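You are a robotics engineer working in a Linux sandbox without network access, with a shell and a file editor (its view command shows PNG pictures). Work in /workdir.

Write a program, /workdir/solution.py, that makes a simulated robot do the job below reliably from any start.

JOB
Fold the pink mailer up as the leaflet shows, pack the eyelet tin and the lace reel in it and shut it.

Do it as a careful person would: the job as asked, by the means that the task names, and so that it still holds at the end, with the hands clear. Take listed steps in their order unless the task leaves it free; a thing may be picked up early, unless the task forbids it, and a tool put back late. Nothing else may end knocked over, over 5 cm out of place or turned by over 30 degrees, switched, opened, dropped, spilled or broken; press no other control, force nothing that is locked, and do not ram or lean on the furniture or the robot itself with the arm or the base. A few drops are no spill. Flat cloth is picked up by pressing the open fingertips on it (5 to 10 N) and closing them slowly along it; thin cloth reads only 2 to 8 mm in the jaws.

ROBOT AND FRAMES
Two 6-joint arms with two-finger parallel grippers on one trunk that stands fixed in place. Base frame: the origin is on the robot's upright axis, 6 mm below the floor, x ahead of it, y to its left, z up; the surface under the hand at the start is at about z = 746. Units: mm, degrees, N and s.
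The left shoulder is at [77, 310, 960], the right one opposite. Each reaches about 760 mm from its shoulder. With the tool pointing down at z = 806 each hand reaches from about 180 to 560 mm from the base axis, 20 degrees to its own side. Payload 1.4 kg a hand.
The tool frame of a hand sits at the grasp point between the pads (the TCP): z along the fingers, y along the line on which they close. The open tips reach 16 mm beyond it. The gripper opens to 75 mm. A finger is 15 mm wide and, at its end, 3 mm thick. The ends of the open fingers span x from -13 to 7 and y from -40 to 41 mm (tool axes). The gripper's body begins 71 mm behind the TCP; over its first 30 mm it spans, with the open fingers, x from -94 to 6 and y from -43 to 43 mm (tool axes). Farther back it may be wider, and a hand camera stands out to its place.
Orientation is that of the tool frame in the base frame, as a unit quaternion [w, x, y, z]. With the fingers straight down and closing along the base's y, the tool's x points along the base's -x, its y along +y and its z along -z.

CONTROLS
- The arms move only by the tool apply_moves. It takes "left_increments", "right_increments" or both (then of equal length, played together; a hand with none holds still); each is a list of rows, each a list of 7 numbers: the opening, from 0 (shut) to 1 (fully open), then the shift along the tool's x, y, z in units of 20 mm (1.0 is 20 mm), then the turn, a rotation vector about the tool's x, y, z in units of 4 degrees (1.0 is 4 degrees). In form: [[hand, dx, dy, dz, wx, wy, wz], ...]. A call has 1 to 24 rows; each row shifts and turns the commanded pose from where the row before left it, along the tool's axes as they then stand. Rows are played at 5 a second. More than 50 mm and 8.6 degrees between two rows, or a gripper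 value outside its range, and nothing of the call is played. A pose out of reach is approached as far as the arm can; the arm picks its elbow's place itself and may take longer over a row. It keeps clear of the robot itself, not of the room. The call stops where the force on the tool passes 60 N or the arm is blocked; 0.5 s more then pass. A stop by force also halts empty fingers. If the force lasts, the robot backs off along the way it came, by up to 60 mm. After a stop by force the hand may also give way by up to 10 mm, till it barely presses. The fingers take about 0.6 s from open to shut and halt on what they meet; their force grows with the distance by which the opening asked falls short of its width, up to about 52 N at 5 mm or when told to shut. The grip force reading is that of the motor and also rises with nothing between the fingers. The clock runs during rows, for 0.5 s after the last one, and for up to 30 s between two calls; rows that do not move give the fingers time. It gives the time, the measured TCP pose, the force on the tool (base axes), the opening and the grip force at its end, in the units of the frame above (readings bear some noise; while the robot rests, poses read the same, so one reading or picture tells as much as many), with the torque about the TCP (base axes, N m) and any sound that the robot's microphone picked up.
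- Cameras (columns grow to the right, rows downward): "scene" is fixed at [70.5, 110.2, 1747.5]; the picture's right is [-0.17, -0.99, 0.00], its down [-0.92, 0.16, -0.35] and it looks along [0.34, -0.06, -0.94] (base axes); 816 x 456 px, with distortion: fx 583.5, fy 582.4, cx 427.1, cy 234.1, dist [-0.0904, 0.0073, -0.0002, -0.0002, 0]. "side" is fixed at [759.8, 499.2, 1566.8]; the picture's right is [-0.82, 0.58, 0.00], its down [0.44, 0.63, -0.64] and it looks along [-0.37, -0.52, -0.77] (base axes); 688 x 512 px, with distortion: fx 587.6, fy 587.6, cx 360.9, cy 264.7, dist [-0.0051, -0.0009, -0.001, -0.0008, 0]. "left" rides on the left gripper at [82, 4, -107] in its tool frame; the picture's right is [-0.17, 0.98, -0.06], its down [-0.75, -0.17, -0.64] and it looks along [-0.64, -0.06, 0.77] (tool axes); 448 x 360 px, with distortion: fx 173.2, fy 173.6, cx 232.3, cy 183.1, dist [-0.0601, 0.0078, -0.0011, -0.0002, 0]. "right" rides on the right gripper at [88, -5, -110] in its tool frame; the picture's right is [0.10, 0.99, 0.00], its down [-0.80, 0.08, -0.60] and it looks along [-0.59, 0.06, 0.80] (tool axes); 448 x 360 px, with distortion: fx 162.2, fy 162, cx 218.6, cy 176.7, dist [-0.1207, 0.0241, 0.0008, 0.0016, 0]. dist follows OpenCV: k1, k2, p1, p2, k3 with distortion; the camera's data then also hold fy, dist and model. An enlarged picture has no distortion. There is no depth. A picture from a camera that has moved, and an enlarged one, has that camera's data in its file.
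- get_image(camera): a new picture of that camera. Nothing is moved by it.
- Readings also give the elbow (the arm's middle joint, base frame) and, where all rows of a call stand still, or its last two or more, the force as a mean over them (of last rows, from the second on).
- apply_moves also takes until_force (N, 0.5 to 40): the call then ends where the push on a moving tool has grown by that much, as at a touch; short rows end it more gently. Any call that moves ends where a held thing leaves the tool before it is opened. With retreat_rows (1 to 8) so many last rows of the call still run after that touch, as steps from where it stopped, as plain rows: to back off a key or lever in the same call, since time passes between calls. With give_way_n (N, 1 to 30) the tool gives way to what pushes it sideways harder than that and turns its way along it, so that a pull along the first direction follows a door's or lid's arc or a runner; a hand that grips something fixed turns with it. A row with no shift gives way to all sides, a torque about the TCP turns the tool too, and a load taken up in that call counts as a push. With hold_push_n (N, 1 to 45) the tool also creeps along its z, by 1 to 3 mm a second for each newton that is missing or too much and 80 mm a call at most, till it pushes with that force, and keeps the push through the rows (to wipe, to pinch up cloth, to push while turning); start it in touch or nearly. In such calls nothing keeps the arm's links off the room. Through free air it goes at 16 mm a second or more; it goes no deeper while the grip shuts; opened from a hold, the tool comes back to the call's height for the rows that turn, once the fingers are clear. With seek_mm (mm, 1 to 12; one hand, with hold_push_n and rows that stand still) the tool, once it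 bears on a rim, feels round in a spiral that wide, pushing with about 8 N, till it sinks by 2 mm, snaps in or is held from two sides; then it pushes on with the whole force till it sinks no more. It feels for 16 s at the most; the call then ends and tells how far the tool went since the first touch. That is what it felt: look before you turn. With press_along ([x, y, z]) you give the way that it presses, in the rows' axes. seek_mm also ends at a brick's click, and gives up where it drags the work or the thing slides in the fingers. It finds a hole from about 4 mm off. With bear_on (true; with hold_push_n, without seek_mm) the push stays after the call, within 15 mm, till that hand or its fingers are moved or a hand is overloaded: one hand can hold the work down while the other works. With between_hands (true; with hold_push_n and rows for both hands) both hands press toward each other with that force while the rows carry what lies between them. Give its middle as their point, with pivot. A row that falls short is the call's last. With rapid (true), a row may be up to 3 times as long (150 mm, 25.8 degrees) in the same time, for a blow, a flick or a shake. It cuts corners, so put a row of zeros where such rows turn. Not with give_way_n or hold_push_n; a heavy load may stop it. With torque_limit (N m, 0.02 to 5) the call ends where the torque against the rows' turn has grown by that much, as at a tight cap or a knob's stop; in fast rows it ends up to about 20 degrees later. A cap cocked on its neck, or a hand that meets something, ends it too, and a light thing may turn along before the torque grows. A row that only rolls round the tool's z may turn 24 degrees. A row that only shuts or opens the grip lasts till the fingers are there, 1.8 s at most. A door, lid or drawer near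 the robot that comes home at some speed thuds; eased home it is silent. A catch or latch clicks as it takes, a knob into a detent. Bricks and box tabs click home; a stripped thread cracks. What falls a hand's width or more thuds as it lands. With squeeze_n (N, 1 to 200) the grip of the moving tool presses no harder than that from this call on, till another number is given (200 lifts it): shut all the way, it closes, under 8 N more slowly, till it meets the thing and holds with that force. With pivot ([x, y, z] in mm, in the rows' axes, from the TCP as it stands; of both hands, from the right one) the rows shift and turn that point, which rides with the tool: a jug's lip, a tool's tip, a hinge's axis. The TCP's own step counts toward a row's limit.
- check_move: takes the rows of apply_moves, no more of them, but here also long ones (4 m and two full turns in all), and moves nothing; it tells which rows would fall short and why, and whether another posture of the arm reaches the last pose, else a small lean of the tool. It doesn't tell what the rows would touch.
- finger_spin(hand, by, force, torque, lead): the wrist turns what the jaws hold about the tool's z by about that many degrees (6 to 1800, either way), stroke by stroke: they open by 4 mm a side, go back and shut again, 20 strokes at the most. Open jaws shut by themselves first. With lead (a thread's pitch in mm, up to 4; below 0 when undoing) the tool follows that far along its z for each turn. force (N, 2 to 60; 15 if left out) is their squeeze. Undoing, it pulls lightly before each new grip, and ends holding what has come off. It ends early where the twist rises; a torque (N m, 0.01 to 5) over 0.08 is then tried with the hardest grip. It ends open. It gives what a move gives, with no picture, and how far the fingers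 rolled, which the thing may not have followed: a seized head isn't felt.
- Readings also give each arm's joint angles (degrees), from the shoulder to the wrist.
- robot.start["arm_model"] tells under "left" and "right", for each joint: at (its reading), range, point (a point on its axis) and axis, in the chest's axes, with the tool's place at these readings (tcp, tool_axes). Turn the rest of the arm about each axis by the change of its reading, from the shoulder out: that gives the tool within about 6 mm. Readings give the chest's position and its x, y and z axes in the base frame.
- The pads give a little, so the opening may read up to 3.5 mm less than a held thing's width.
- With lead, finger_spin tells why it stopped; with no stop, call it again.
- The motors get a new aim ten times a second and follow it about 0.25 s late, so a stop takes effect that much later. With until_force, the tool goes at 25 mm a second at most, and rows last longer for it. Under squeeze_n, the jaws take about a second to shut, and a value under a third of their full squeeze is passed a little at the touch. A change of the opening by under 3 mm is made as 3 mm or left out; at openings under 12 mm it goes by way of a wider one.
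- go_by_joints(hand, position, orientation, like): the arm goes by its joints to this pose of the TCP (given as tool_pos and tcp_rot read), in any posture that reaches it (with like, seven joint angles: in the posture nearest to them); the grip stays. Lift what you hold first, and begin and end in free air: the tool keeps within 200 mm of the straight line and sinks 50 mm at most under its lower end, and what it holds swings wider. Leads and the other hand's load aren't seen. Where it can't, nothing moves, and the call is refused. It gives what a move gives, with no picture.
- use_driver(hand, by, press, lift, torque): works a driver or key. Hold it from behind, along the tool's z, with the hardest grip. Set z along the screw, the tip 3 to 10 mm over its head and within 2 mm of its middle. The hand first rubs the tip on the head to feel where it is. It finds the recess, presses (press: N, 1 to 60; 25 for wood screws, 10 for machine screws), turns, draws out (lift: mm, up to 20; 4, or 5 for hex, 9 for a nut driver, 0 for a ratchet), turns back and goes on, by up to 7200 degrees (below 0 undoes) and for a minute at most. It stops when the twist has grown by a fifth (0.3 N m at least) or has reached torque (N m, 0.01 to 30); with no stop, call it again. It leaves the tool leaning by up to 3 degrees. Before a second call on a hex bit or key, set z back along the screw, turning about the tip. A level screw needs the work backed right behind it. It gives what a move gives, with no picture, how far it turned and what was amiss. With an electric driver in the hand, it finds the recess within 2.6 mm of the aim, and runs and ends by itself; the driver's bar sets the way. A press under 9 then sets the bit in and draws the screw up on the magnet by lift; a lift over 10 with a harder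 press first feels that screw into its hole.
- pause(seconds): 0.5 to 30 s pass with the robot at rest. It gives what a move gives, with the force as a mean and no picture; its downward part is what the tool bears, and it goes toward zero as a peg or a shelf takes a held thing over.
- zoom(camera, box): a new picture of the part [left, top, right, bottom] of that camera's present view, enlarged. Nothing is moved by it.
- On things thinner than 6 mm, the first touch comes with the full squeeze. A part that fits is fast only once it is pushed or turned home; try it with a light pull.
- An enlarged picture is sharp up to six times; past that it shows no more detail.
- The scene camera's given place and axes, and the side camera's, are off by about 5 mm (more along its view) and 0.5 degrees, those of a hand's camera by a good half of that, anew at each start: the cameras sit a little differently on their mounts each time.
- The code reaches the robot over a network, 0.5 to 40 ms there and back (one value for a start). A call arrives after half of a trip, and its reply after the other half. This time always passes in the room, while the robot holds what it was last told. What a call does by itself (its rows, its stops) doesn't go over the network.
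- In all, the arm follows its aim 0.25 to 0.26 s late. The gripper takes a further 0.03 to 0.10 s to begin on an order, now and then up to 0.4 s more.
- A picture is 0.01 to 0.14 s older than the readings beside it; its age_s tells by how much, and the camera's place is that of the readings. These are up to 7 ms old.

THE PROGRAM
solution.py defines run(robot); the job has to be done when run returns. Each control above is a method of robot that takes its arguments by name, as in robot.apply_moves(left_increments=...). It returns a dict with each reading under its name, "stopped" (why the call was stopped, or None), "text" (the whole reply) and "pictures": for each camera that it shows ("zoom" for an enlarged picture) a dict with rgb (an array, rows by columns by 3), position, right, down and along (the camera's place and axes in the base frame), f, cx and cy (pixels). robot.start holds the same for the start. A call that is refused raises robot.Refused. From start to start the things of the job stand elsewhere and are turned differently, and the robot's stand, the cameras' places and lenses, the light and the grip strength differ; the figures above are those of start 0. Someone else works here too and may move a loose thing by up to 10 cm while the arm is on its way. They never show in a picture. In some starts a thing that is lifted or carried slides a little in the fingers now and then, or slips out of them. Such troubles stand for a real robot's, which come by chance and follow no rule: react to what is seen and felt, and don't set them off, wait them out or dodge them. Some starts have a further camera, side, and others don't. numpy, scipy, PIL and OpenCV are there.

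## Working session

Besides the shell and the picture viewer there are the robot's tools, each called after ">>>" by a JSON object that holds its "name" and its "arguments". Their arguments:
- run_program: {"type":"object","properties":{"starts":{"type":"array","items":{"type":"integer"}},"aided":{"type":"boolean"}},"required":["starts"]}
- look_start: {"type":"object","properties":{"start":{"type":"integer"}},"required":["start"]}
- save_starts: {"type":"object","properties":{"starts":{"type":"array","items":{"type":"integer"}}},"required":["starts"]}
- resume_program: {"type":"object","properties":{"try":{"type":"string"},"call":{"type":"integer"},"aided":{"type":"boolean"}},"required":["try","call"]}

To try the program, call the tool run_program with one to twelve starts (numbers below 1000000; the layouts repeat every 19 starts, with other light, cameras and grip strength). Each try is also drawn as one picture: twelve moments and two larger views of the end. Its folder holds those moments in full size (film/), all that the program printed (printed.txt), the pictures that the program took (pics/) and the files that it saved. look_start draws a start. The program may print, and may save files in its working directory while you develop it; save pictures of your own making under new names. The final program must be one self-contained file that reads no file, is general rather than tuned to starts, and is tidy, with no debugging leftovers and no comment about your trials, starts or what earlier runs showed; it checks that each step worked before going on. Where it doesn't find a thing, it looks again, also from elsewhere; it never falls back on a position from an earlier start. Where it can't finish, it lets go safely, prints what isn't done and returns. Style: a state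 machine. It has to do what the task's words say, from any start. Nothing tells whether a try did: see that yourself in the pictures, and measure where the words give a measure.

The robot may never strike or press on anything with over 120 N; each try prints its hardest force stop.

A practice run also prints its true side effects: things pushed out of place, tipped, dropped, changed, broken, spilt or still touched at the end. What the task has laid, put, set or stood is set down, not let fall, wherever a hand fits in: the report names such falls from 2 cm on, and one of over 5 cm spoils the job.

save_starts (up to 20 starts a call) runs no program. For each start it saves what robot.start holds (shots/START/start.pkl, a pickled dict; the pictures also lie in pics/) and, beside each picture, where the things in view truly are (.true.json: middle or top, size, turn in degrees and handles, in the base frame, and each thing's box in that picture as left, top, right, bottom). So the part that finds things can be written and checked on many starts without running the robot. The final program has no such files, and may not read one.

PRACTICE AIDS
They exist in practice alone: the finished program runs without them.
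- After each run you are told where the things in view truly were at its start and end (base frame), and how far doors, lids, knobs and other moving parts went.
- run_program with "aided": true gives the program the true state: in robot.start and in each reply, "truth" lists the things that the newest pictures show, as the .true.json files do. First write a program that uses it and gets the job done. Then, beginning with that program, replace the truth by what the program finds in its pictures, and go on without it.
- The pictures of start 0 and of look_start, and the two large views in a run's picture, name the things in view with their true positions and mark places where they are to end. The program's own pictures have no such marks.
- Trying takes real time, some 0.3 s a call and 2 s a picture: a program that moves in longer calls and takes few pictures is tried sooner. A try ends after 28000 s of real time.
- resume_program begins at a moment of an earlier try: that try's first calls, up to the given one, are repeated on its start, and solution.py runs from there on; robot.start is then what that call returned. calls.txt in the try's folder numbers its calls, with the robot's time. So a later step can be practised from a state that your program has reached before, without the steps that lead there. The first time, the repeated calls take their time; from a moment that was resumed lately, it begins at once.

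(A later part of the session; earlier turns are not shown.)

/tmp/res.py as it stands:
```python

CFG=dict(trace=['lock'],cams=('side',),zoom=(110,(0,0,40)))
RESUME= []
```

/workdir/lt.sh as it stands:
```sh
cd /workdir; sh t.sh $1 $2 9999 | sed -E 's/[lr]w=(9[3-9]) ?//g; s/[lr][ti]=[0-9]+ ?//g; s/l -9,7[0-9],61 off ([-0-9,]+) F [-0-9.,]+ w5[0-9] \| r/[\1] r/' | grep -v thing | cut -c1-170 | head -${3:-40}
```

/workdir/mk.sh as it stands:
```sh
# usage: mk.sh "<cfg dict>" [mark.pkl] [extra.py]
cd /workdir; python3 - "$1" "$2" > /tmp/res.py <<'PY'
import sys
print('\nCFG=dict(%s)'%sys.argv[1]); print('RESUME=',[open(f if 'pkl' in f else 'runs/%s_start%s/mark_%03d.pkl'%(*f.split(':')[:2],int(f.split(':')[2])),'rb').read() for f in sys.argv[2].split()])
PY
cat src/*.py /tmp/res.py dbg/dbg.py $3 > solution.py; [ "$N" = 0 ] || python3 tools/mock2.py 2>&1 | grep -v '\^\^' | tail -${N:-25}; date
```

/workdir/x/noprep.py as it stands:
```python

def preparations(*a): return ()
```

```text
truly, parts that move: pink mailer right inner wall turns from 90 (shut) to 0 (open) degrees: -0 at the start, -0 to 109.8 on the way, 98.8 at the end; pink mailer right lid wing turns from 90 (shut) to 0 (open) degrees: 0 at the start, -1.3 to 172 on the way, 95 at the end; pink mailer right back ear turns from 90 (shut) to 0 (open) degrees: 0 at the start, 0 to 172 on the way, 89.5 at the end; pink mailer left inner wall turns from 90 (shut) to 0 (open) degrees: -0 at the start, -0 to 110.6 on the way, 96.6 at the end; pink mailer left wall top turns from 90 (shut) to 0 (open) degrees: -0 at the start, -0 to 95.6 on the way, 82.7 at the end; pink mailer left outer wall turns from 90 (shut) to 0 (open) degrees: -0 at the start, -0 to 91.2 on the way, 89.6 at the end; pink mailer left back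 ear turns from 90 (shut) to 0 (open) degrees: 0 at the start, 0 to 172 on the way, 90.1 at the end; pink mailer left front ear turns from 90 (shut) to 0 (open) degrees: -0 at the start, -23.5 to 172 on the way, 89.9 at the end
left: [] front=89 back=91 lid=92 flap=88 lfe=90 lbe=90 lw=89 lo=90 lt=83 li=97 rfe=89 rbe=90 rw=95 ro=90 rt=80 ri=99

start 13: the program ran to its end; ended at 1267 s after 624 calls; force stops 0; side effects: none; picture: runs/093_start13/film.png
truly, at the start (base frame, mm): pink mailer middle [290.0, 125.0, 746.0], turned -91.0 degrees; eyelet tin middle [420.0, -139.0, 753.0], turned 141.0 degrees; pink mailer inside top [294.0, 125.0, 748.0], turned -91.0 degrees; lace reel middle [412.0, 330.0, 754.0], turned 23.0 degrees; pink mailer left inner wall middle [294.0, 300.0, 746.0], turned to -0.0 degrees (shut 90.0, open 0.0); pink mailer left wall top middle [294.0, 267.0, 746.0], turned to -0.0 degrees (shut 90.0, open 0.0); pink mailer left outer wall middle [293.0, 234.0, 746.0], turned to -0.0 degrees (shut 90.0, open 0.0); book page middle [276.0, 426.0, 758.0], turned -85.0 degrees; pink mailer left back ear middle [370.0, 219.0, 746.0], turned to 0.0 degrees (shut 90.0, open 0.0); pink mailer left front ear middle [214.0, 223.0, 746.0], turned to -0.0 degrees (shut 90.0, open 0.0); yellow baby t-shirt middle [426.0, -325.0, 766.0], its own corners (two of the hem, then the upper outer ends) [[384.0, -416.0, 746.0], [429.0, -391.0, 766.0], [534.0, -382.0, 747.0], [369.0, -243.0, 746.0]], the middle of its top edge [517.0, -335.0, 753.0], 26% lying open; board rest middle [234.0, 423.0, 750.0], turned -85.0 degrees; book page middle [192.0, 419.0, 758.0], turned -85.0 degrees; pink mailer left lid wing middle [449.0, 210.0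, 746.0], turned to 0.0 degrees (shut 90.0, open 0.0); thumb nut middle [421.0, 449.0, 750.0], turned 146.0 degrees; pink mailer back wall middle [370.0, 123.0, 746.0], turned to -0.0 degrees (shut 90.0, open 0.0)
truly, at the end (base frame, mm): pink mailer middle [393.0, -36.0, 746.0], turned -96.0 degrees; eyelet tin middle [388.0, -81.0, 756.0], turned 174.0 degrees; pink mailer inside top [397.0, -36.0, 748.0], turned -96.0 degrees; lace reel middle [397.0, -35.0, 757.0], turned -6.0 degrees; yellow baby t-shirt middle [426.0, -325.0, 766.0], its own corners (two of the hem, then the upper outer ends) [[384.0, -416.0, 746.0], [429.0, -390.0, 766.0], [534.0, -382.0, 748.0], [369.0, -243.0, 746.0]], the middle of its top edge [517.0, -335.0, 753.0], 26% lying open; pink mailer left wall top middle [400.0, 39.0, 807.0], turned to 94.5 degrees (shut 90.0, open 0.0); pink mailer right wall top middle [385.0, -111.0, 808.0], turned to 80.2 degrees (shut 90.0, open 0.0); pink mailer left outer wall middle [400.0, 42.0, 777.0], turned to 89.6 degrees (shut 90.0, open 0.0); pink mailer right back ear middle [412.0, -113.0, 775.0], turned to 89.4 degrees (shut 90.0, open 0.0); pink mailer left lid wing middle [397.0, 28.0, 794.0], turned to 98.2 degrees (shut 90.0, open 0.0); pink mailer right outer wall middle [385.0, -114.0, 777.0], turned to 89.6 degrees (shut 90.0, open 0.0); pink mailer left back ear middle [427.0, 36.0, 775.0], turned to 89.5 degrees (shut 90.0, open 0.0); pink mailer left inner wall middle [400.0, 35.0, 777.0], turned to 84.8 degrees (shut 90.0, open 0.0); pink mailer left front ear middle [372.0, 42.0, 775.0], turned to 89.5 degrees (shut 90.0, open 0.0); pink mailer right inner wall middle [386.0, -107.0, 779.0], turned to 99.0 degrees (shut 90.0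, open 0.0); pink mailer right lid wing middle [384.0, -98.0, 795.0], turned to 102.3 degrees (shut 90.0, open 0.0)
truly, parts that move: pink mailer left inner wall turns from 90 (shut) to 0 (open) degrees: -0 at the start, -0 to 108.9 on the way, 84.8 at the end; pink mailer left wall top turns from 90 (shut) to 0 (open) degrees: -0 at the start, -0 to 96.7 on the way, 94.5 at the end; pink mailer left outer wall turns from 90 (shut) to 0 (open) degrees: -0 at the start, -0 to 91.1 on the way, 89.6 at the end; pink mailer left back ear turns from 90 (shut) to 0 (open) degrees: 0 at the start, 0 to 172 on the way, 89.5 at the end; pink mailer left front ear turns from 90 (shut) to 0 (open) degrees: -0 at the start, -22.2 to 172 on the way, 89.5 at the end; pink mailer left lid wing turns from 90 (shut) to 0 (open) degrees: 0 at the start, -1.5 to 166.2 on the way, 98.2 at the end; pink mailer back wall turns from 90 (shut) to 0 (open) degrees: -0 at the start, -0 to 91.8 on the way, 91.1 at the end; pink mailer lid turns from 90 (shut) to 0 (open) degrees: -0 at the start, -10.2 to 78.7 on the way, 78.7 at the end
left: [] front=89 back=91 lid=79 flap=99 lfe=90 lbe=90 lw=98 lo=90 lt=94 li=85 rfe=89 rbe=89 rw=102 ro=90 rt=80 ri=99

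start 3: the program ran to its end; ended at 1080 s after 501 calls; force stops 0; side effects: none; picture: runs/093_start3/film.png
truly, at the start (base frame, mm): pink mailer middle [363.0, -92.0, 744.0], turned -91.0 degrees; eyelet tin middle [591.0, 98.0, 752.0], turned -33.0 degrees; pink mailer inside top [367.0, -92.0, 746.0], turned -91.0 degrees; lace reel middle [594.0, -360.0, 751.0], turned -3.0 degrees; yellow baby t-shirt middle [322.0, -553.0, 764.0], its own corners (two of the hem, then the upper outer ends) [[243.0, -614.0, 745.0], [295.0, -612.0, 765.0], [392.0, -653.0, 746.0], [309.0, -454.0, 744.0]], the middle of its top edge [398.0, -603.0, 751.0], 26% lying open; board rest middle [461.0, 431.0, 748.0], turned -13.0 degrees; spacer strip middle [488.0, 361.0, 753.0], turned -15.0 degrees; spacer strip middle [500.0, 408.0, 752.0], turned -15.0 degrees; spacer strip middle [494.0, 311.0, 751.0], turned -31.0 degrees; spacer strip middle [529.0, 481.0, 751.0], turned -8.0 degrees; spacer strip middle [525.0, 503.0, 752.0], turned -15.0 degrees; book page middle [438.0, 186.0, 757.0], turned -97.0 degrees; board rest middle [479.0, 181.0, 748.0], turned -97.0 degrees; pink mailer right inner wall middle [360.0, -268.0, 744.0], turned to -0.0 degrees (shut 90.0, open 0.0); book page middle [520.0, 176.0, 757.0], turned -97.0 degrees; book page middle [590.0, 580.0, 756.0], turned -119.0 degrees
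truly, at the end (base frame, mm): pink mailer middle [353.0, -47.0, 744.0], turned -92.0 degrees; eyelet tin middle [360.0, -13.0, 755.0], turned -9.0 degrees; pink mailer inside top [357.0, -47.0, 746.0], turned -92.0 degrees; lace reel middle [361.0, -81.0, 754.0], turned -8.0 degrees; book page middle [438.0, 186.0, 757.0], turned -97.0 degrees; board rest middle [479.0, 181.0, 748.0], turned -97.0 degrees; pink mailer right wall top middle [351.0, -122.0, 806.0], turned to 86.6 degrees (shut 90.0, open 0.0); book page middle [520.0, 176.0, 757.0], turned -97.0 degrees; pink mailer left wall top middle [356.0, 29.0, 805.0], turned to 94.8 degrees (shut 90.0, open 0.0); pink mailer right outer wall middle [351.0, -125.0, 775.0], turned to 89.6 degrees (shut 90.0, open 0.0); pink mailer right back ear middle [378.0, -122.0, 773.0], turned to 89.7 degrees (shut 90.0, open 0.0); pink mailer left outer wall middle [356.0, 32.0, 775.0], turned to 89.6 degrees (shut 90.0, open 0.0); pink mailer left back ear middle [383.0, 28.0, 773.0], turned to 89.4 degrees (shut 90.0, open 0.0); pink mailer right inner wall middle [351.0, -118.0, 776.0], turned to 92.7 degrees (shut 90.0, open 0.0); pink mailer left inner wall middle [356.0, 25.0, 775.0], turned to 84.5 degrees (shut 90.0, open 0.0); pink mailer left lid wing middle [357.0, 20.0, 781.0], turned to 91.7 degrees (shut 90.0, open 0.0)
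truly, parts that move: pink mailer right inner wall turns from 90 (shut) to 0 (open) degrees: -0 at the start, -0 to 110 on the way, 92.7 at the end; pink mailer right wall top turns from 90 (shut) to 0 (open) degrees: -0 at the start, -0 to 98.2 on the way, 86.6 at the end; pink mailer right front ear turns from 90 (shut) to 0 (open) degrees: -0 at the start, -19.9 to 172 on the way, 89.9 at the end; pink mailer right outer wall turns from 90 (shut) to 0 (open) degrees: -0 at the start, -0 to 90.7 on the way, 89.6 at the end; pink mailer right back ear turns from 90 (shut) to 0 (open) degrees: 0 at the start, 0 to 172 on the way, 89.7 at the end; pink mailer left inner wall turns from 90 (shut) to 0 (open) degrees: -0 at the start, -0 to 109.2 on the way, 84.5 at the end; pink mailer left wall top turns from 90 (shut) to 0 (open) degrees: -0 at the start, -0 to 96.4 on the way, 94.8 at the end; pink mailer left outer wall turns from 90 (shut) to 0 (open) degrees: -0 at the start, -0 to 91.2 on the way, 89.6 at the end
left: [] front=89 back=91 lid=92 flap=88 lfe=89 lbe=89 lw=92 lo=90 lt=95 li=84 rfe=90 rbe=90 rw=96 ro=90 rt=87 ri=93

start 9: the program ran to its end; ended at 1132 s after 573 calls; force stops 0; side effects: none; picture: runs/093_start9/film.png
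truly, at the start (base frame, mm): pink mailer middle [330.0, -178.0, 737.0], turned -107.0 degrees; eyelet tin middle [513.0, -26.0, 744.0], turned 96.0 degrees; pink mailer inside top [334.0, -179.0, 739.0], turned -107.0 degrees; lace reel middle [499.0, -405.0, 745.0], turned -115.0 degrees; board rest middle [364.0, 350.0, 741.0], turned -30.0 degrees; spacer strip middle [400.0, 349.0, 746.0], turned -11.0 degrees; spacer strip middle [409.0, 410.0, 747.0], turned 0.0 degrees; spacer strip middle [402.0, 312.0, 744.0], turned -24.0 degrees; spacer strip middle [418.0, 438.0, 747.0], turned -11.0 degrees; spacer strip middle [427.0, 482.0, 738.0], turned -11.0 degrees; book page middle [415.0, 206.0, 749.0], turned -120.0 degrees; pink mailer right outer wall middle [298.0, -282.0, 737.0], turned to -0.0 degrees (shut 90.0, open 0.0); pink mailer right wall top middle [288.0, -315.0, 737.0], turned to -0.0 degrees (shut 90.0, open 0.0); pink mailer right front ear middle [227.0, -247.0, 737.0], turned to -0.0 degrees (shut 90.0, open 0.0); pink mailer right inner wall middle [278.0, -346.0, 737.0], turned to -0.0 degrees (shut 90.0, open 0.0); pink mailer right back ear middle [376.0, -293.0, 737.0], turned to 0.0 degrees (shut 90.0, open 0.0)
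truly, at the end (base frame, mm): pink mailer middle [386.0, -27.0, 737.0], turned -92.0 degrees; eyelet tin middle [383.0, -61.0, 747.0], turned -1.0 degrees; pink mailer inside top [390.0, -27.0, 739.0], turned -92.0 degrees; lace reel middle [382.0, 1.0, 748.0], turned -105.0 degrees; book page middle [415.0, 206.0, 749.0], turned -120.0 degrees; board rest middle [453.0, 184.0, 741.0], turned -120.0 degrees; book page middle [490.0, 163.0, 749.0], turned -120.0 degrees; spacer strip middle [402.0, 312.0, 744.0], turned -24.0 degrees; pink mailer right lid wing middle [414.0, -92.0, 846.0], turned to 97.4 degrees (shut 90.0, open 0.0); pink mailer left lid wing middle [418.0, 37.0, 846.0], turned to 97.9 degrees (shut 90.0, open 0.0); pink mailer left wall top middle [388.0, 49.0, 798.0], turned to 95.0 degrees (shut 90.0, open 0.0); pink mailer right wall top middle [384.0, -102.0, 799.0], turned to 80.7 degrees (shut 90.0, open 0.0); spacer strip middle [400.0, 349.0, 746.0], turned -11.0 degrees; thumb nut middle [539.0, 267.0, 741.0], turned 104.0 degrees; pink mailer right outer wall middle [384.0, -105.0, 768.0], turned to 89.6 degrees (shut 90.0, open 0.0); pink mailer left outer wall middle [388.0, 52.0, 768.0], turned to 89.6 degrees (shut 90.0, open 0.0)
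truly, parts that move: pink mailer right outer wall turns from 90 (shut) to 0 (open) degrees: -0 at the start, -0 to 90.7 on the way, 89.6 at the end; pink mailer right wall top turns from 90 (shut) to 0 (open) degrees: -0 at the start, -0 to 98.8 on the way, 80.7 at the end; pink mailer right front ear turns from 90 (shut) to 0 (open) degrees: -0 at the start, -27.9 to 172 on the way, 89.4 at the end; pink mailer right inner wall turns from 90 (shut) to 0 (open) degrees: -0 at the start, -0 to 109.5 on the way, 98.6 at the end; pink mailer right back ear turns from 90 (shut) to 0 (open) degrees: 0 at the start, 0 to 172 on the way, 89.4 at the end; pink mailer left inner wall turns from 90 (shut) to 0 (open) degrees: -0 at the start, -0 to 109.5 on the way, 84.3 at the end; pink mailer left wall top turns from 90 (shut) to 0 (open) degrees: -0 at the start, -0 to 98 on the way, 95 at the end; pink mailer left outer wall turns from 90 (shut) to 0 (open) degrees: -0 at the start, -0 to 90.8 on the way, 89.6 at the end
left: ['shut the lid'] front=90 back=90 flap=58 lfe=89 lbe=89 lw=98 lo=90 lt=95 li=84 rfe=89 rbe=89 rw=97 ro=90 rt=81 ri=99

start 10: the program ran to its end; ended at 1233 s after 626 calls; force stops 0; side effects: none; picture: runs/093_start10/film.png
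truly, at the start (base frame, mm): pink mailer middle [471.0, 31.0, 738.0], turned -86.0 degrees; eyelet tin middle [659.0, 292.0, 745.0], turned 55.0 degrees; pink mailer inside top [475.0, 32.0, 739.0], turned -86.0 degrees; lace reel middle [635.0, -157.0, 745.0], turned -143.0 degrees; spacer strip middle [349.0, 516.0, 748.0], turned -32.0 degrees; board rest middle [360.0, 540.0, 741.0], turned -22.0 degrees; spacer strip middle [346.0, 470.0, 748.0], turned -34.0 degrees; spacer strip middle [389.0, 612.0, 748.0], turned -14.0 degrees; spacer strip middle [423.0, 558.0, 745.0], turned -12.0 degrees; spacer strip middle [387.0, 650.0, 748.0], turned -1.0 degrees; yellow baby t-shirt middle [428.0, -422.0, 758.0], its own corners (two of the hem, then the upper outer ends) [[366.0, -499.0, 738.0], [416.0, -486.0, 758.0], [520.0, -504.0, 739.0], [393.0, -329.0, 737.0]], the middle of its top edge [514.0, -453.0, 744.0], 26% lying open; book page middle [412.0, 744.0, 750.0], turned -91.0 degrees; book page middle [385.0, 337.0, 749.0], turned -119.0 degrees; book back board middle [529.0, 551.0, 759.0], turned -91.0 degrees; book cover middle [494.0, 742.0, 751.0], turned -91.0 degrees; board rest middle [423.0, 315.0, 741.0], turned -119.0 degrees
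truly, at the end (base frame, mm): pink mailer middle [393.0, -39.0, 738.0], turned -94.0 degrees; eyelet tin middle [398.0, -5.0, 748.0], turned -5.0 degrees; pink mailer inside top [397.0, -39.0, 739.0], turned -94.0 degrees; lace reel middle [393.0, -66.0, 748.0], turned -161.0 degrees; book page middle [461.0, 293.0, 749.0], turned -119.0 degrees; board rest middle [423.0, 315.0, 741.0], turned -119.0 degrees; yellow baby t-shirt middle [428.0, -422.0, 758.0], its own corners (two of the hem, then the upper outer ends) [[366.0, -499.0, 738.0], [416.0, -486.0, 758.0], [520.0, -504.0, 739.0], [393.0, -329.0, 737.0]], the middle of its top edge [514.0, -453.0, 744.0], 26% lying open; pink mailer left wall top middle [398.0, 36.0, 799.0], turned to 93.7 degrees (shut 90.0, open 0.0); book page middle [385.0, 337.0, 749.0], turned -119.0 degrees; pink mailer right wall top middle [388.0, -114.0, 799.0], turned to 86.8 degrees (shut 90.0, open 0.0); pink mailer left outer wall middle [398.0, 39.0, 769.0], turned to 89.6 degrees (shut 90.0, open 0.0); pink mailer right back ear middle [414.0, -116.0, 766.0], turned to 89.4 degrees (shut 90.0, open 0.0); pink mailer right outer wall middle [387.0, -117.0, 769.0], turned to 89.5 degrees (shut 90.0, open 0.0); pink mailer left back ear middle [425.0, 34.0, 766.0], turned to 90.0 degrees (shut 90.0, open 0.0); pink mailer left inner wall middle [397.0, 32.0, 769.0], turned to 85.6 degrees (shut 90.0, open 0.0); pink mailer left lid wing middle [399.0, 27.0, 774.0], turned to 92.4 degrees (shut 90.0, open 0.0)
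truly, parts that move: pink mailer left inner wall turns from 90 (shut) to 0 (open) degrees: -0 at the start, -0 to 109.5 on the way, 85.6 at the end; pink mailer left wall top turns from 90 (shut) to 0 (open) degrees: -0 at the start, -0 to 98.3 on the way, 93.7 at the end; pink mailer left outer wall turns from 90 (shut) to 0 (open) degrees: -0 at the start, -0 to 90.8 on the way, 89.6 at the end; pink mailer left back ear turns from 90 (shut) to 0 (open) degrees: 0 at the start, 0 to 172 on the way, 90 at the end; pink mailer left front ear turns from 90 (shut) to 0 (open) degrees: -0 at the start, -27.9 to 172 on the way, 90 at the end; pink mailer left lid wing turns from 90 (shut) to 0 (open) degrees: 0 at the start, 0 to 166.6 on the way, 92.4 at the end; pink mailer back wall turns from 90 (shut) to 0 (open) degrees: -0 at the start, -0 to 91.3 on the way, 91.3 at the end; pink mailer lid turns from 90 (shut) to 0 (open) degrees: -0 at the start, -13.7 to 91.5 on the way, 91.5 at the end
left: [] front=89 back=91 lid=92 flap=88 lfe=90 lbe=90 lw=92 lo=90 lt=94 li=86 rfe=89 rbe=89 rw=102 ro=90 rt=87 ri=92

start 11: the program ran to its end; ended at 1050 s after 513 calls; force stops 0; side effects: none; picture: runs/093_start11/film.png
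truly, at the start (base frame, mm): pink mailer middle [421.0, -40.0, 744.0], turned -103.0 degrees; eyelet tin middle [500.0, -251.0, 751.0], turned -171.0 degrees; pink mailer inside top [425.0, -40.0, 745.0], turned -103.0 degrees; lace reel middle [665.0, 130.0, 751.0], turned 99.0 degrees; pink mailer right inner wall middle [382.0, -211.0, 744.0], turned to -0.0 degrees (shut 90.0, open 0.0); pink mailer right wall top middle [390.0, -179.0, 744.0], turned to -0.0 degrees (shut 90.0, open 0.0); pink mailer left front ear middle [366.0, 72.0, 744.0], turned to -0.0 degrees (shut 90.0, open 0.0); pink mailer right outer wall middle [397.0, -146.0, 744.0], turned to -0.0 degrees (shut 90.0, open 0.0); pink mailer right front ear middle [324.0, -116.0, 744.0], turned to -0.0 degrees (shut 90.0, open 0.0); pink mailer left wall top middle [452.0, 100.0, 744.0], turned to -0.0 degrees (shut 90.0, open 0.0); pink mailer left outer wall middle [445.0, 67.0, 744.0], turned to -0.0 degrees (shut 90.0, open 0.0); pink mailer left inner wall middle [460.0, 132.0, 744.0], turned to -0.0 degrees (shut 90.0, open 0.0); pink mailer front wall middle [344.0, -22.0, 744.0], turned to 0.0 degrees (shut 90.0, open 0.0); pink mailer right back ear middle [476.0, -151.0, 744.0], turned to 0.0 degrees (shut 90.0, open 0.0); book page middle [410.0, 295.0, 755.0], turned -111.0 degrees; board rest middle [449.0, 280.0, 747.0], turned -111.0 degrees
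truly, at the end (base frame, mm): pink mailer middle [395.0, -54.0, 744.0], turned -94.0 degrees; eyelet tin middle [396.0, -83.0, 754.0], turned 177.0 degrees; pink mailer inside top [399.0, -54.0, 745.0], turned -94.0 degrees; lace reel middle [401.0, -26.0, 754.0], turned 110.0 degrees; book page middle [489.0, 265.0, 755.0], turned -111.0 degrees; board rest middle [449.0, 280.0, 747.0], turned -111.0 degrees; book page middle [410.0, 295.0, 755.0], turned -111.0 degrees; pink mailer left wall top middle [401.0, 21.0, 805.0], turned to 87.5 degrees (shut 90.0, open 0.0); pink mailer right wall top middle [389.0, -129.0, 805.0], turned to 87.0 degrees (shut 90.0, open 0.0); pink mailer left outer wall middle [401.0, 25.0, 774.0], turned to 89.6 degrees (shut 90.0, open 0.0); pink mailer right back ear middle [416.0, -131.0, 772.0], turned to 89.8 degrees (shut 90.0, open 0.0); pink mailer right outer wall middle [389.0, -132.0, 774.0], turned to 89.6 degrees (shut 90.0, open 0.0); pink mailer left back ear middle [428.0, 19.0, 772.0], turned to 90.1 degrees (shut 90.0, open 0.0); pink mailer left inner wall middle [401.0, 17.0, 775.0], turned to 91.8 degrees (shut 90.0, open 0.0); pink mailer left front ear middle [373.0, 23.0, 773.0], turned to 90.0 degrees (shut 90.0, open 0.0); pink mailer right inner wall middle [390.0, -125.0, 775.0], turned to 92.3 degrees (shut 90.0, open 0.0)
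truly, parts that move: pink mailer right inner wall turns from 90 (shut) to 0 (open) degrees: -0 at the start, -0 to 110.4 on the way, 92.3 at the end; pink mailer right wall top turns from 90 (shut) to 0 (open) degrees: -0 at the start, -0.1 to 98.6 on the way, 87 at the end; pink mailer left front ear turns from 90 (shut) to 0 (open) degrees: -0 at the start, -35.4 to 172 on the way, 90 at the end; pink mailer right outer wall turns from 90 (shut) to 0 (open) degrees: -0 at the start, -0 to 90.5 on the way, 89.6 at the end; pink mailer right front ear turns from 90 (shut) to 0 (open) degrees: -0 at the start, -35.4 to 172 on the way, 89.8 at the end; pink mailer left wall top turns from 90 (shut) to 0 (open) degrees: -0 at the start, -0.1 to 98.6 on the way, 87.5 at the end; pink mailer left outer wall turns from 90 (shut) to 0 (open) degrees: -0 at the start, -0 to 90.9 on the way, 89.6 at the end; pink mailer left inner wall turns from 90 (shut) to 0 (open) degrees: -0 at the start, -0 to 109.9 on the way, 91.8 at the end
left: [] front=89 back=91 lid=92 flap=88 lfe=90 lbe=90 lw=99 lo=90 lt=88 li=92 rfe=90 rbe=90 rw=98 ro=90 rt=87 ri=92

start 15: the program ran to its end; ended at 1464 s after 683 calls; force stops 0; side effects: none; picture: runs/093_start15/film.png
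truly, at the start (base frame, mm): pink mailer middle [438.0, 26.0, 746.0], turned -141.0 degrees; eyelet tin middle [664.0, 92.0, 753.0], turned -6.0 degrees; pink mailer inside top [440.0, 23.0, 748.0], turned -141.0 degrees; lace reel middle [388.0, -167.0, 753.0], turned 140.0 degrees; pink mailer right inner wall middle [301.0, -85.0, 746.0], turned to -0.0 degrees (shut 90.0, open 0.0); pink mailer right wall top middle [327.0, -64.0, 746.0], turned to -0.0 degrees (shut 90.0, open 0.0); pink mailer right outer wall middle [353.0, -43.0, 746.0], turned to -0.0 degrees (shut 90.0, open 0.0); book page middle [408.0, 289.0, 758.0], turned -114.0 degrees; pink mailer front wall middle [388.0, 88.0, 746.0], turned to 0.0 degrees (shut 90.0, open 0.0); pink mailer left front ear middle [463.0, 148.0, 746.0], turned to -0.0 degrees (shut 90.0, open 0.0); pink mailer right back ear middle [412.0, -95.0, 746.0], turned to 0.0 degrees (shut 90.0, open 0.0); board rest middle [450.0, 271.0, 749.0], turned -114.0 degrees; book page middle [491.0, 252.0, 758.0], turned -114.0 degrees; pink mailer right front ear middle [314.0, 26.0, 746.0], turned to -0.0 degrees (shut 90.0, open 0.0); pink mailer right lid wing middle [468.0, -152.0, 746.0], turned to 0.0 degrees (shut 90.0, open 0.0); pink mailer left outer wall middle [522.0, 95.0, 746.0], turned to -0.0 degrees (shut 90.0, open 0.0)
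truly, at the end (base frame, mm): pink mailer middle [369.0, -11.0, 746.0], turned -93.0 degrees; eyelet tin middle [365.0, 21.0, 756.0], turned -3.0 degrees; pink mailer inside top [373.0, -11.0, 748.0], turned -93.0 degrees; lace reel middle [365.0, -45.0, 756.0], turned 136.0 degrees; book page middle [408.0, 289.0, 758.0], turned -114.0 degrees; board rest middle [450.0, 271.0, 749.0], turned -114.0 degrees; book page middle [491.0, 252.0, 758.0], turned -114.0 degrees; pink mailer left wall top middle [372.0, 64.0, 807.0], turned to 93.8 degrees (shut 90.0, open 0.0); pink mailer right wall top middle [365.0, -86.0, 807.0], turned to 85.0 degrees (shut 90.0, open 0.0); pink mailer left outer wall middle [372.0, 68.0, 777.0], turned to 89.6 degrees (shut 90.0, open 0.0); pink mailer right outer wall middle [365.0, -89.0, 777.0], turned to 89.6 degrees (shut 90.0, open 0.0); pink mailer right back ear middle [392.0, -87.0, 775.0], turned to 90.0 degrees (shut 90.0, open 0.0); pink mailer left back ear middle [399.0, 63.0, 775.0], turned to 90.0 degrees (shut 90.0, open 0.0); pink mailer left inner wall middle [372.0, 60.0, 777.0], turned to 85.5 degrees (shut 90.0, open 0.0); pink mailer right inner wall middle [366.0, -82.0, 778.0], turned to 94.3 degrees (shut 90.0, open 0.0); pink mailer left front ear middle [344.0, 65.0, 775.0], turned to 89.9 degrees (shut 90.0, open 0.0)
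truly, parts that move: pink mailer right inner wall turns from 90 (shut) to 0 (open) degrees: -0 at the start, -0 to 109.5 on the way, 94.3 at the end; pink mailer right wall top turns from 90 (shut) to 0 (open) degrees: -0 at the start, -0 to 97.9 on the way, 85 at the end; pink mailer right outer wall turns from 90 (shut) to 0 (open) degrees: -0 at the start, -0 to 90.6 on the way, 89.6 at the end; pink mailer front wall turns from 90 (shut) to 0 (open) degrees: 0 at the start, 0 to 149.1 on the way, 89.1 at the end; pink mailer left front ear turns from 90 (shut) to 0 (open) degrees: -0 at the start, -37.1 to 172 on the way, 89.9 at the end; pink mailer right back ear turns from 90 (shut) to 0 (open) degrees: 0 at the start, 0 to 172 on the way, 90 at the end; pink mailer right front ear turns from 90 (shut) to 0 (open) degrees: -0 at the start, -37.1 to 172 on the way, 90 at the end; pink mailer right lid wing turns from 90 (shut) to 0 (open) degrees: 0 at the start, -1.3 to 164.2 on the way, 96.9 at the end
left: [] front=89 back=91 lid=92 flap=88 lfe=90 lbe=90 lw=98 lo=90 lt=94 li=86 rfe=90 rbe=90 rw=97 ro=90 rt=85 ri=94
```

```bash
cd /workdir; m(){ grep -m1 "$2" runs/093_start$1/log.txt | cut -d' ' -f2; }; python3 tools/sum.py 093_start7 $(m 7 "MARK.*pack") | cut -c1-2500; python3 tools/sum.py 093_start9 $(m 9 "MARK.*pack") | cut -c1-2200; python3 tools/sum.py 093_start13 $(m 13 "MARK.*pack") | cut -c1-2000
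```

```text
## 093_start7 left: ['pack the lace reel'] front=89 back=90 lfe=90 lbe=90 lo=90 lt=94 li=85 rfe=90 rbe=90 ro=90 rt=87 ri=92
426 pack eyelet tin | L h-22 l35 w41 a10 m=-1 (467,2,-21) POSE [0 -3 0] -0 tilt 0; 440 pack lace reel | R h-107 l35 w48 a0 m=-16 | R h63 l10 w48 a0 to [500 -290] 7 m=-11 !! R hand would come too near chest in set_aside>pick_up>over (468,1,-21); 448 pack lace reel | R h90 l35 w48 a0 m=-18 | R h60 l10 w48 a0 to [500 -290] 7 m=-13 !! R hand would come too near chest in set_aside>pick_up>over (468,1,-21); 456 pack lace reel | R h-105 l35 w48 a0 m=-16 | R h-65 l10 w48 a0 to [500 -290] 7 m=-12 !! R hand would come too near chest in set_aside>pick_up>over (468,1,-21); 464 pack lace reel | R h-102 l35 w49 a0 m=-18 | R h-62 l10 w49 a0 to [500 -290] 7 m=-11 !! R hand would come too near chest in set_aside>pick_up>over (467,0,-21); 472 pack lace reel | R h-102 l35 w48 a0 m=-18 | R h-62 l10 w48 a0 to [500 -290] 7 m=-11 !! R hand would come too near chest in set_aside>pick_up>over (467,1,-21); 480 pack lace reel | R h-108 l35 w48 a0 m=-16 | R h62 l10 w48 a0 to [500 -290] 7 m=-11 !! R hand would come too near chest in set_aside>pick_up>over (467,0,-21); 488 pack lace reel | R h90 l35 w48 a0 m=-17 | R h-60 l10 w48 a0 to [500 -290] 7 m=-12 !! R hand would come too near chest in set_aside>pick_up>over (467,0,-21); 496 end
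## 093_start9 left: ['shut the lid'] front=90 back=90 flap=58 lfe=89 lbe=89 lw=98 lo=90 lt=95 li=84 rfe=89 rbe=89 rw=97 ro=90 rt=81 ri=99
384 pack eyelet tin | R h-2 l35 w39 a0 tin 0.84 [621 -329] -3 err [3 2] (415,-29,-2); 398 pack lace reel | R h-10 l35 w49 a0 reel 0.92 [505 -406] -2 err [4 -0] (414,-29,-2); 412 fold L wing (414,-30,-2) lw=101; 432 fold R wing (415,-30,-2) rw=102; 451 crease tuck flap (414,-30,-2) flap=57; 464 shut lid !! card does not give way to R finger in lead (414,-30,-3) lid=6 flap=56; 482 shut lid !! card does not give way to R finger in lead (411,-27,-6) lid=9 flap=56 | (390,-30,0); 507 shift | (L,None) (391,-27,0) TRUE rw=98; 516 shut lid !! card does not give way to R finger in lead (391,-27,0) lid=3 flap=58 TRUE rw=98 | (390,-30,0); 534 shut lid !! card does not give way to R finger in lead (389,-28,-1) lid=4 flap=59 TRUE rw=98 | (390,-30,0); 555 shut lid !! card does not give way to R finger in lead (388,-29,-1) lid=4 flap=61 TRUE rw=97; 573 end
## 093_start13 left: [] front=89 back=91 lid=79 flap=99 lfe=90 lbe=90 lw=98 lo=90 lt=94 li=85 rfe=89 rbe=89 rw=102 ro=90 rt=80 ri=99
444 pack eyelet tin | R h7 l35 w44 a0 (434,21,-2) TRUE lw=-1; 458 pack lace reel | L h10 l35 w51 a0 reel 0.92 [409 342] 0 err [3 1] (434,21,-2) TRUE lw=-1; 472 fold L wing (441,24,-2) lw=98; 492 fold R wing (444,22,-2) rw=102 | (390,-30,0); 512 shift | (L,None) (387,-27,0) rbe=82 rt=68; 521 crease tuck flap (386,-20,1) flap=52 | (390,-30,-5); 533 shift | (L,None) (385,-29,-5); 542 shut lid !! card does not give way to R finger in lead (422,100,-8) lid=4 flap=53 | (380,-30,-5); 559 shift | (L,None) (375,-25,-5); 568 shut lid !! card does not give way to R finger in lead (377,42,-24) lid=-1 flap=61 rt=76 | (390,-30,-5); 585 shift | (L,None) (387,-27,-4); 594 shut lid (387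,-26,-5) lid=78 flap=99; 617 press lid home (388,-25,-5) lid=79; 624 end
```

```bash
cd /workdir && m(){ grep -m1 "$2" runs/093_start$1/log.txt | cut -d' ' -f2; }; for s in 2 4 6 7 8 12 13 3 9 10 11 15; do python3 tools/sum.py 093_start$s $(m $s "MARK.*raise the left outer") | tail -1 | sed -E 's/[0-9]+ pack [^;]*; //g; s/ (lo|ro)=[0-9]+//g; s/ [lr][ti]=[0-9]+//g; s/raise //g; s/fold //g; s/ inner//g; s/ home//g; s/card does not give way to R finger in lead/STALL/g; s/crease tuck //;s/\| \([LR],None\)//g' | sed "s/^/$s: /" | cut -c1-900; done
```

```text
2: 285 L outer (411,-74,0); 302 lock L (406,-76,2) back=88 [click] (408,-74,0) back=87; 326 R outer (408,-70,0); 343 lock R (403,-64,-0) back=85; 370 press R tab [click] (405,-65,-0) back=87; 408 L wing (410,-63,0) lw=103; 428 R wing (411,-62,0) rw=99 TRUE lw=98 POSE [-3 0 0] 0 tilt 0; 448 flap (409,-63,0) flap=55 | (390,-30,0); 462 shift  (386,-29,-1); 471 shut lid (386,-30,-0) lid=92 flap=89; 495 end
4: 284 L outer (394,-40,1); 301 lock L (390,-43,2) back=89 TRUE (392,-34,2) back=79; 332 press L tab (394,-33,1) back=88 rbe=107 [click] (394,-33,1) back=88; 347 R outer (389,-22,-0) ri=-1 TRUE lw=-1; 364 lock R [click] (382,-20,2) back=88; 428 L wing (382,-21,2) lw=97; 448 R wing (384,-22,2) rbe=107 rw=103; 468 flap (386,-23,3) flap=55 | (380,-30,0); 480 shift  (378,-26,1); 489 shut lid [stopped in row 5 (R hand): held thing L tool; (377,-23,-0) lid=88 flap=85; 515 press lid (377,-23,-1) lid=90; 522 end
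6: 274 L outer (400,7,-2); 291 lock L (399,7,-1) back=88 rbe=102 (393,10,-0) back=80 lbe=103; 319 press L tab (395,12,-3) back=88 TRUE rbe=87 [click] [L hand out of reach,approached as far as arm can: row 5 ( (396,12,-3) back=89; 337 R outer (392,14,-3) rbe=98; 354 lock R (389,18,-2) back=88; 379 press R tab [click] (388,17,-2) back=88; 416 L wing (389,17,-2) lw=96 MATCH 0.80; 435 R wing (387,16,-2) rw=115 TRUE rw=98 MATCH 0.78; 454 flap (386,22,-2) flap=56 TRUE rw=98 | (390,-30,-5); 467 shift  (386,-30,-5) TRUE rw=98; 476 shut lid [stopped in row 1 (R hand): held thing L tool; !! STALL (380,-5,-5) lid=25 flap=68 TRUE rw=98; 507 shut lid (382,-7,-5) lid=47 flap=69 TRUE rw=98; 528 stand lid up !! L fingers slipped off side in hold_side_wall>press_on_side_wall (380,-18,-5) lid=47 flap=70 TRUE rw=98; 540 stand lid up (381,-22,-4) lid=9 flap=63 TRUE rw=98; 552 shut lid [stopped in row 3 (R h
7: 267 L outer (420,-34,-6); 284 lock L (416,-34,-6) back=90 (426,-30,-11) back=78 | (440,30,0) m=8; 312 shift  (445,27,-0); 321 press L tab (447,27,-2) back=88 rfe=112 TRUE rfe=101 [click] [L hand out of reach,approached as far as arm can: row 2 ( [L hand out of reach,approached as far as arm can: row 7 ( [L hand out of reach,approached as far as arm can: row 2 ( [L hand out of reach,approached as far as arm can: row 2 ( !! an arm falls short of its aim in press_on_side_wall [L hand out of reach,approached as far as arm can: row 6 ( [L hand out of reach,approached as far as arm can: row 1 ( (473,38,-9) back=87; 354 R outer (471,42,-8); 371 lock R (468,41,-8) back=86; 398 press R tab [click] (467,40,-8) back=87; 408 press L tab again (468,40,-8) back=87; 417 press L tab again (468,40,-8) back=87; 496 end
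8: 275 L outer (405,39,-5); 292 lock L (401,37,-5) back=88 rbe=102 tilt 1 [click] (401,43,-4) back=90; 316 R outer (402,50,-3); 333 lock R (398,50,-3) back=90; 361 press R tab [click] (399,50,-3) back=92; 397 L wing (393,49,-4) lw=98; 417 R wing (390,50,-4) rw=100; 436 flap (390,54,-3) flap=52 | (390,-30,0); 448 shift  (388,-25,1); 457 shut lid !! STALL (381,-18,-1) lid=3 flap=54; 477 shut lid !! STALL (381,-16,-2) lid=30 flap=66 TRUE lw=99; 506 shut lid (381,-16,-3) lid=84 flap=107 TRUE lw=99; 529 press lid (381,-16,-3) lid=85 TRUE lw=99; 536 end
12: 316 L outer (404,-41,-2); 333 lock L (400,-44,-2) back=83 flap=-16 lw=18 rbe=104 TRUE back=90 rw=0 [click] (400,-39,-2) back=88 TRUE lw=-2; 362 R outer (397,-32,-0); 379 lock R [click] (390,-33,-1) back=88 TRUE lw=-1; 430 seek (389,-33,-0); 451 L wing (388,-33,1) lw=98; 472 R wing (386,-35,2) rw=111 TRUE rw=95 | (400,-10,0); 493 shift  (394,-8,0) TRUE rw=95; 502 flap (393,-9,1) flap=55 TRUE rw=95; 515 shut lid (391,-9,-0) lid=91 flap=80; 542 end
13: 291 L outer (385,27,0) | (400,10,-5) m=4; 308 lock L (378,24,4) back=88 [L hand out of reach,approached as far as arm can: row 3 ( [L hand out of reach,approached as far as arm can: row 1 ( [L hand out of reach,approached as far as arm can: row 3 ( [L hand out of reach,approached as far as arm can: row 3 ( [L hand out of reach,approached as far as arm can: row 1 ( [L hand out of reach,approached as far as arm can: row 1 ( !! an arm falls short of its aim in draw_tab_in [R hand out of reach,approached as far as arm can: row 1 (376,26,3) back=75 | (430,10,0) m=3; 353 shift  (445,11,-1) | (430,10,0) m=3; 362 press L tab (444,12,-1) back=89 TRUE tilt 3 [L hand out of reach,approached as far as arm can: row 20 [L hand out of reach,approached as far as arm can: row 1 ( [L hand out of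 reach,approached as far as arm can: row 1 ( !! an arm falls short of its aim in press_on_side_wall (439,14,
3: 225 L outer (396,-94,2) TRUE rw=0; 242 lock L (396,-92,0) back=88 [click] (397,-91,1) back=88; 266 R outer (397,-86,-0) rbe=98; 283 lock R (393,-84,-2) back=87; 310 press R tab [click] (393,-85,-2) back=90; 347 L wing (390,-83,-4) lw=97 | (390,-30,0); 367 shift  (384,-29,-1); 376 R wing (385,-32,-2) rw=98; 397 flap (385,-33,-1) flap=53; 410 shut lid [stopped in row 3 (R hand): held thing L tool; (382,-34,-2) lid=53 flap=60; 441 stand lid up (382,-36,-1) lid=5 flap=57; 453 shut lid [stopped in row 6 (R hand): held thing L tool; (354,-42,-1) lid=14 flap=76; 476 shut lid [stopped in row 3 (R hand): held thing L tool; (355,-42,-2) lid=90 flap=86; 501 end
9: 273 L outer (396,-75,5); 290 lock L (391,-73,5) back=88 TRUE (393,-67,4) back=78 | (410,-30,0); 320 shift  (410,-30,-0) TRUE rw=0; 329 press L tab (413,-28,-2) back=89 [click] (414,-29,-3) back=89; 344 R outer (415,-25,-2); 361 lock R [click] (416,-29,-3) back=88; 412 L wing (414,-30,-2) lw=101; 432 R wing (415,-30,-2) rw=102; 451 flap (414,-30,-2) flap=57; 464 shut lid !! STALL (414,-30,-3) lid=6 flap=56; 482 shut lid !! STALL (411,-27,-6) lid=9 flap=56 | (390,-30,0); 507 shift  (391,-27,0) TRUE rw=98; 516 shut lid !! STALL (391,-27,0) lid=3 flap=58 TRUE rw=98 | (390,-30,0); 534 shut lid !! STALL (389,-28,-1) lid=4 flap=59 TRUE rw=98 | (390,-30,0); 555 shut lid !! STALL (388,-29,-1) lid=4 flap=61 TRUE rw=97; 573 end
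10: 336 L outer (408,-40,-2); 353 lock L (406,-39,-4) back=88 (406,-37,-3) back=80; 386 press L tab (405,-36,-3) back=82 lbe=104 TRUE rfe=97 tilt 2 [click] (405,-36,-5) back=87; 402 R outer (402,-33,-5); 419 lock R (398,-33,-5) back=88; 448 press R tab [click] (399,-34,-5) back=90; 498 L wing (396,-32,-4) lw=100; 518 R wing (392,-33,-4) rw=118 TRUE rw=102; 538 flap (391,-33,-4) flap=52 TRUE rw=102; 551 shut lid [stopped in row 3 (R hand): held thing L tool; [stopped in row 2 (R hand): held thing L tool; (392,-33,-5) lid=62 flap=111 TRUE rw=102; 578 stand lid up (395,-35,-3) lid=4 flap=65 TRUE rw=102; 592 shut lid (395,-36,-3) lid=86 flap=104; 619 press lid (394,-35,-3) lid=86; 626 end
11: 282 L outer (410,-62,-2); 299 lock L (407,-64,-2) back=90 rfe=99 TRUE rw=0 (407,-62,-2) back=83 TRUE rw=0; 330 press L tab (407,-63,-2) back=85 TRUE rw=0 tilt 2 [click] [L hand out of reach,approached as far as arm can: row 4 ( [L hand out of reach,approached as far as arm can: row 1 ( (404,-62,-3) back=89; 351 R outer (404,-59,-2); 368 lock R (402,-61,-3) back=89; 395 press R tab [click] (400,-61,-3) back=90; 432 L wing (397,-60,-3) lw=98; 452 R wing (394,-59,-4) rw=117 TRUE rw=98; 471 flap (393,-58,-4) flap=54 TRUE rw=98; 483 shut lid [stopped in row 3 (R hand): held thing L tool; (395,-58,-4) lid=88 flap=96; 506 press lid (395,-58,-4) lid=88; 513 end
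15: 400 L outer (399,-30,2) | (390,-30,0) m=9; 417 shift  (394,-29,0) TRUE rw=0 | (390,-30,-5); 426 shift  (394,-30,-4) TRUE rw=0; 435 lock L (392,-35,-3) back=89 rbe=98 TRUE rbe=91 (398,-29,-6) back=78; 464 press L tab (398,-33,-7) back=88 TRUE rbe=87 [L hand out of reach,approached as far as arm can: row 23 [click] [L hand out of reach,approached as far as arm can: row 4 ( [L hand out of reach,approached as far as arm can: row 1 ( (397,-30,-8) back=88 TRUE lw=-1; 487 R outer (396,-25,-7); 504 lock R [stopped in row 5 (R hand): held thing L tool; (388,-25,-7) back=85 TRUE rw=-1; 530 press R tab [click] (388,-25,-8) back=87 TRUE rw=-1; 567 L wing (390,-24,-8) lw=98; 586 R wing (394,-24,-9) rw=101; 605 flap (394,-20,-9) flap=50 | (370,-30,-5); 617 shift  (367,-30,-5); 626 shut lid [stopped in row 5 (R hand): held thing L tool; !! STALL (368,-10,-3) lid=25 flap=67; 655 shut lid (363,-15,-3
```

```bash
cd /workdir; N=0 sh mk.sh "trace=['shut'],once=['shut'],cams=('other','side'),zoom=(75,(0,0,90))" "093:9:464 093:3:410 093:8:457 093:13:542 093:10:551" x/noprep.py
```

```text
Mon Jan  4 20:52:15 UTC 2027
```

>>> {"name": "resume_program", "arguments": {"try": "093_start9", "call": 464, "aided": true}}

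```text
start 9: the program ran to its end; ended at 974 s after 44 calls; force stops 0; side effects: none; picture: runs/094_start9/film.png
truly, at the start (base frame, mm): pink mailer middle [330.0, -178.0, 737.0], turned -107.0 degrees; eyelet tin middle [513.0, -26.0, 744.0], turned 96.0 degrees; pink mailer inside top [334.0, -179.0, 739.0], turned -107.0 degrees; lace reel middle [499.0, -405.0, 745.0], turned -115.0 degrees; board rest middle [364.0, 350.0, 741.0], turned -30.0 degrees; spacer strip middle [400.0, 349.0, 746.0], turned -11.0 degrees; spacer strip middle [409.0, 410.0, 747.0], turned 0.0 degrees; spacer strip middle [402.0, 312.0, 744.0], turned -24.0 degrees; spacer strip middle [418.0, 438.0, 747.0], turned -11.0 degrees; spacer strip middle [427.0, 482.0, 738.0], turned -11.0 degrees; book page middle [415.0, 206.0, 749.0], turned -120.0 degrees; pink mailer right outer wall middle [298.0, -282.0, 737.0], turned to -0.0 degrees (shut 90.0, open 0.0); pink mailer right wall top middle [288.0, -315.0, 737.0], turned to -0.0 degrees (shut 90.0, open 0.0); pink mailer right front ear middle [227.0, -247.0, 737.0], turned to -0.0 degrees (shut 90.0, open 0.0); pink mailer right inner wall middle [278.0, -346.0, 737.0], turned to -0.0 degrees (shut 90.0, open 0.0); pink mailer right back ear middle [376.0, -293.0, 737.0], turned to 0.0 degrees (shut 90.0, open 0.0)
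truly, at the end (base frame, mm): pink mailer middle [414.0, -28.0, 737.0], turned -94.0 degrees; eyelet tin middle [408.0, -62.0, 747.0], turned -4.0 degrees; pink mailer inside top [418.0, -29.0, 739.0], turned -94.0 degrees; lace reel middle [410.0, 0.0, 748.0], turned -108.0 degrees; book page middle [415.0, 206.0, 749.0], turned -120.0 degrees; board rest middle [453.0, 184.0, 741.0], turned -120.0 degrees; book page middle [490.0, 163.0, 749.0], turned -120.0 degrees; spacer strip middle [402.0, 312.0, 744.0], turned -24.0 degrees; pink mailer right lid wing middle [439.0, -94.0, 846.0], turned to 97.6 degrees (shut 90.0, open 0.0); pink mailer left lid wing middle [448.0, 34.0, 846.0], turned to 97.9 degrees (shut 90.0, open 0.0); pink mailer right wall top middle [409.0, -103.0, 799.0], turned to 80.5 degrees (shut 90.0, open 0.0); thumb nut middle [539.0, 267.0, 741.0], turned 104.0 degrees; pink mailer left wall top middle [418.0, 47.0, 798.0], turned to 95.0 degrees (shut 90.0, open 0.0); spacer strip middle [400.0, 349.0, 746.0], turned -11.0 degrees; pink mailer right outer wall middle [409.0, -107.0, 768.0], turned to 89.6 degrees (shut 90.0, open 0.0); pink mailer left outer wall middle [419.0, 50.0, 768.0], turned to 89.6 degrees (shut 90.0, open 0.0)
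truly, parts that move: pink mailer right outer wall turns from 90 (shut) to 0 (open) degrees: -0 at the start, -0 to 90.7 on the way, 89.6 at the end; pink mailer right wall top turns from 90 (shut) to 0 (open) degrees: -0 at the start, -0 to 98.8 on the way, 80.5 at the end; pink mailer right front ear turns from 90 (shut) to 0 (open) degrees: -0 at the start, -27.9 to 172 on the way, 89.4 at the end; pink mailer right inner wall turns from 90 (shut) to 0 (open) degrees: -0 at the start, -0 to 109.5 on the way, 98.7 at the end; pink mailer right back ear turns from 90 (shut) to 0 (open) degrees: 0 at the start, 0 to 172 on the way, 89.4 at the end; pink mailer left inner wall turns from 90 (shut) to 0 (open) degrees: -0 at the start, -0 to 109.5 on the way, 84.4 at the end; pink mailer left wall top turns from 90 (shut) to 0 (open) degrees: -0 at the start, -0 to 98 on the way, 95 at the end; pink mailer left outer wall turns from 90 (shut) to 0 (open) degrees: -0 at the start, -0 to 90.8 on the way, 89.6 at the end
```

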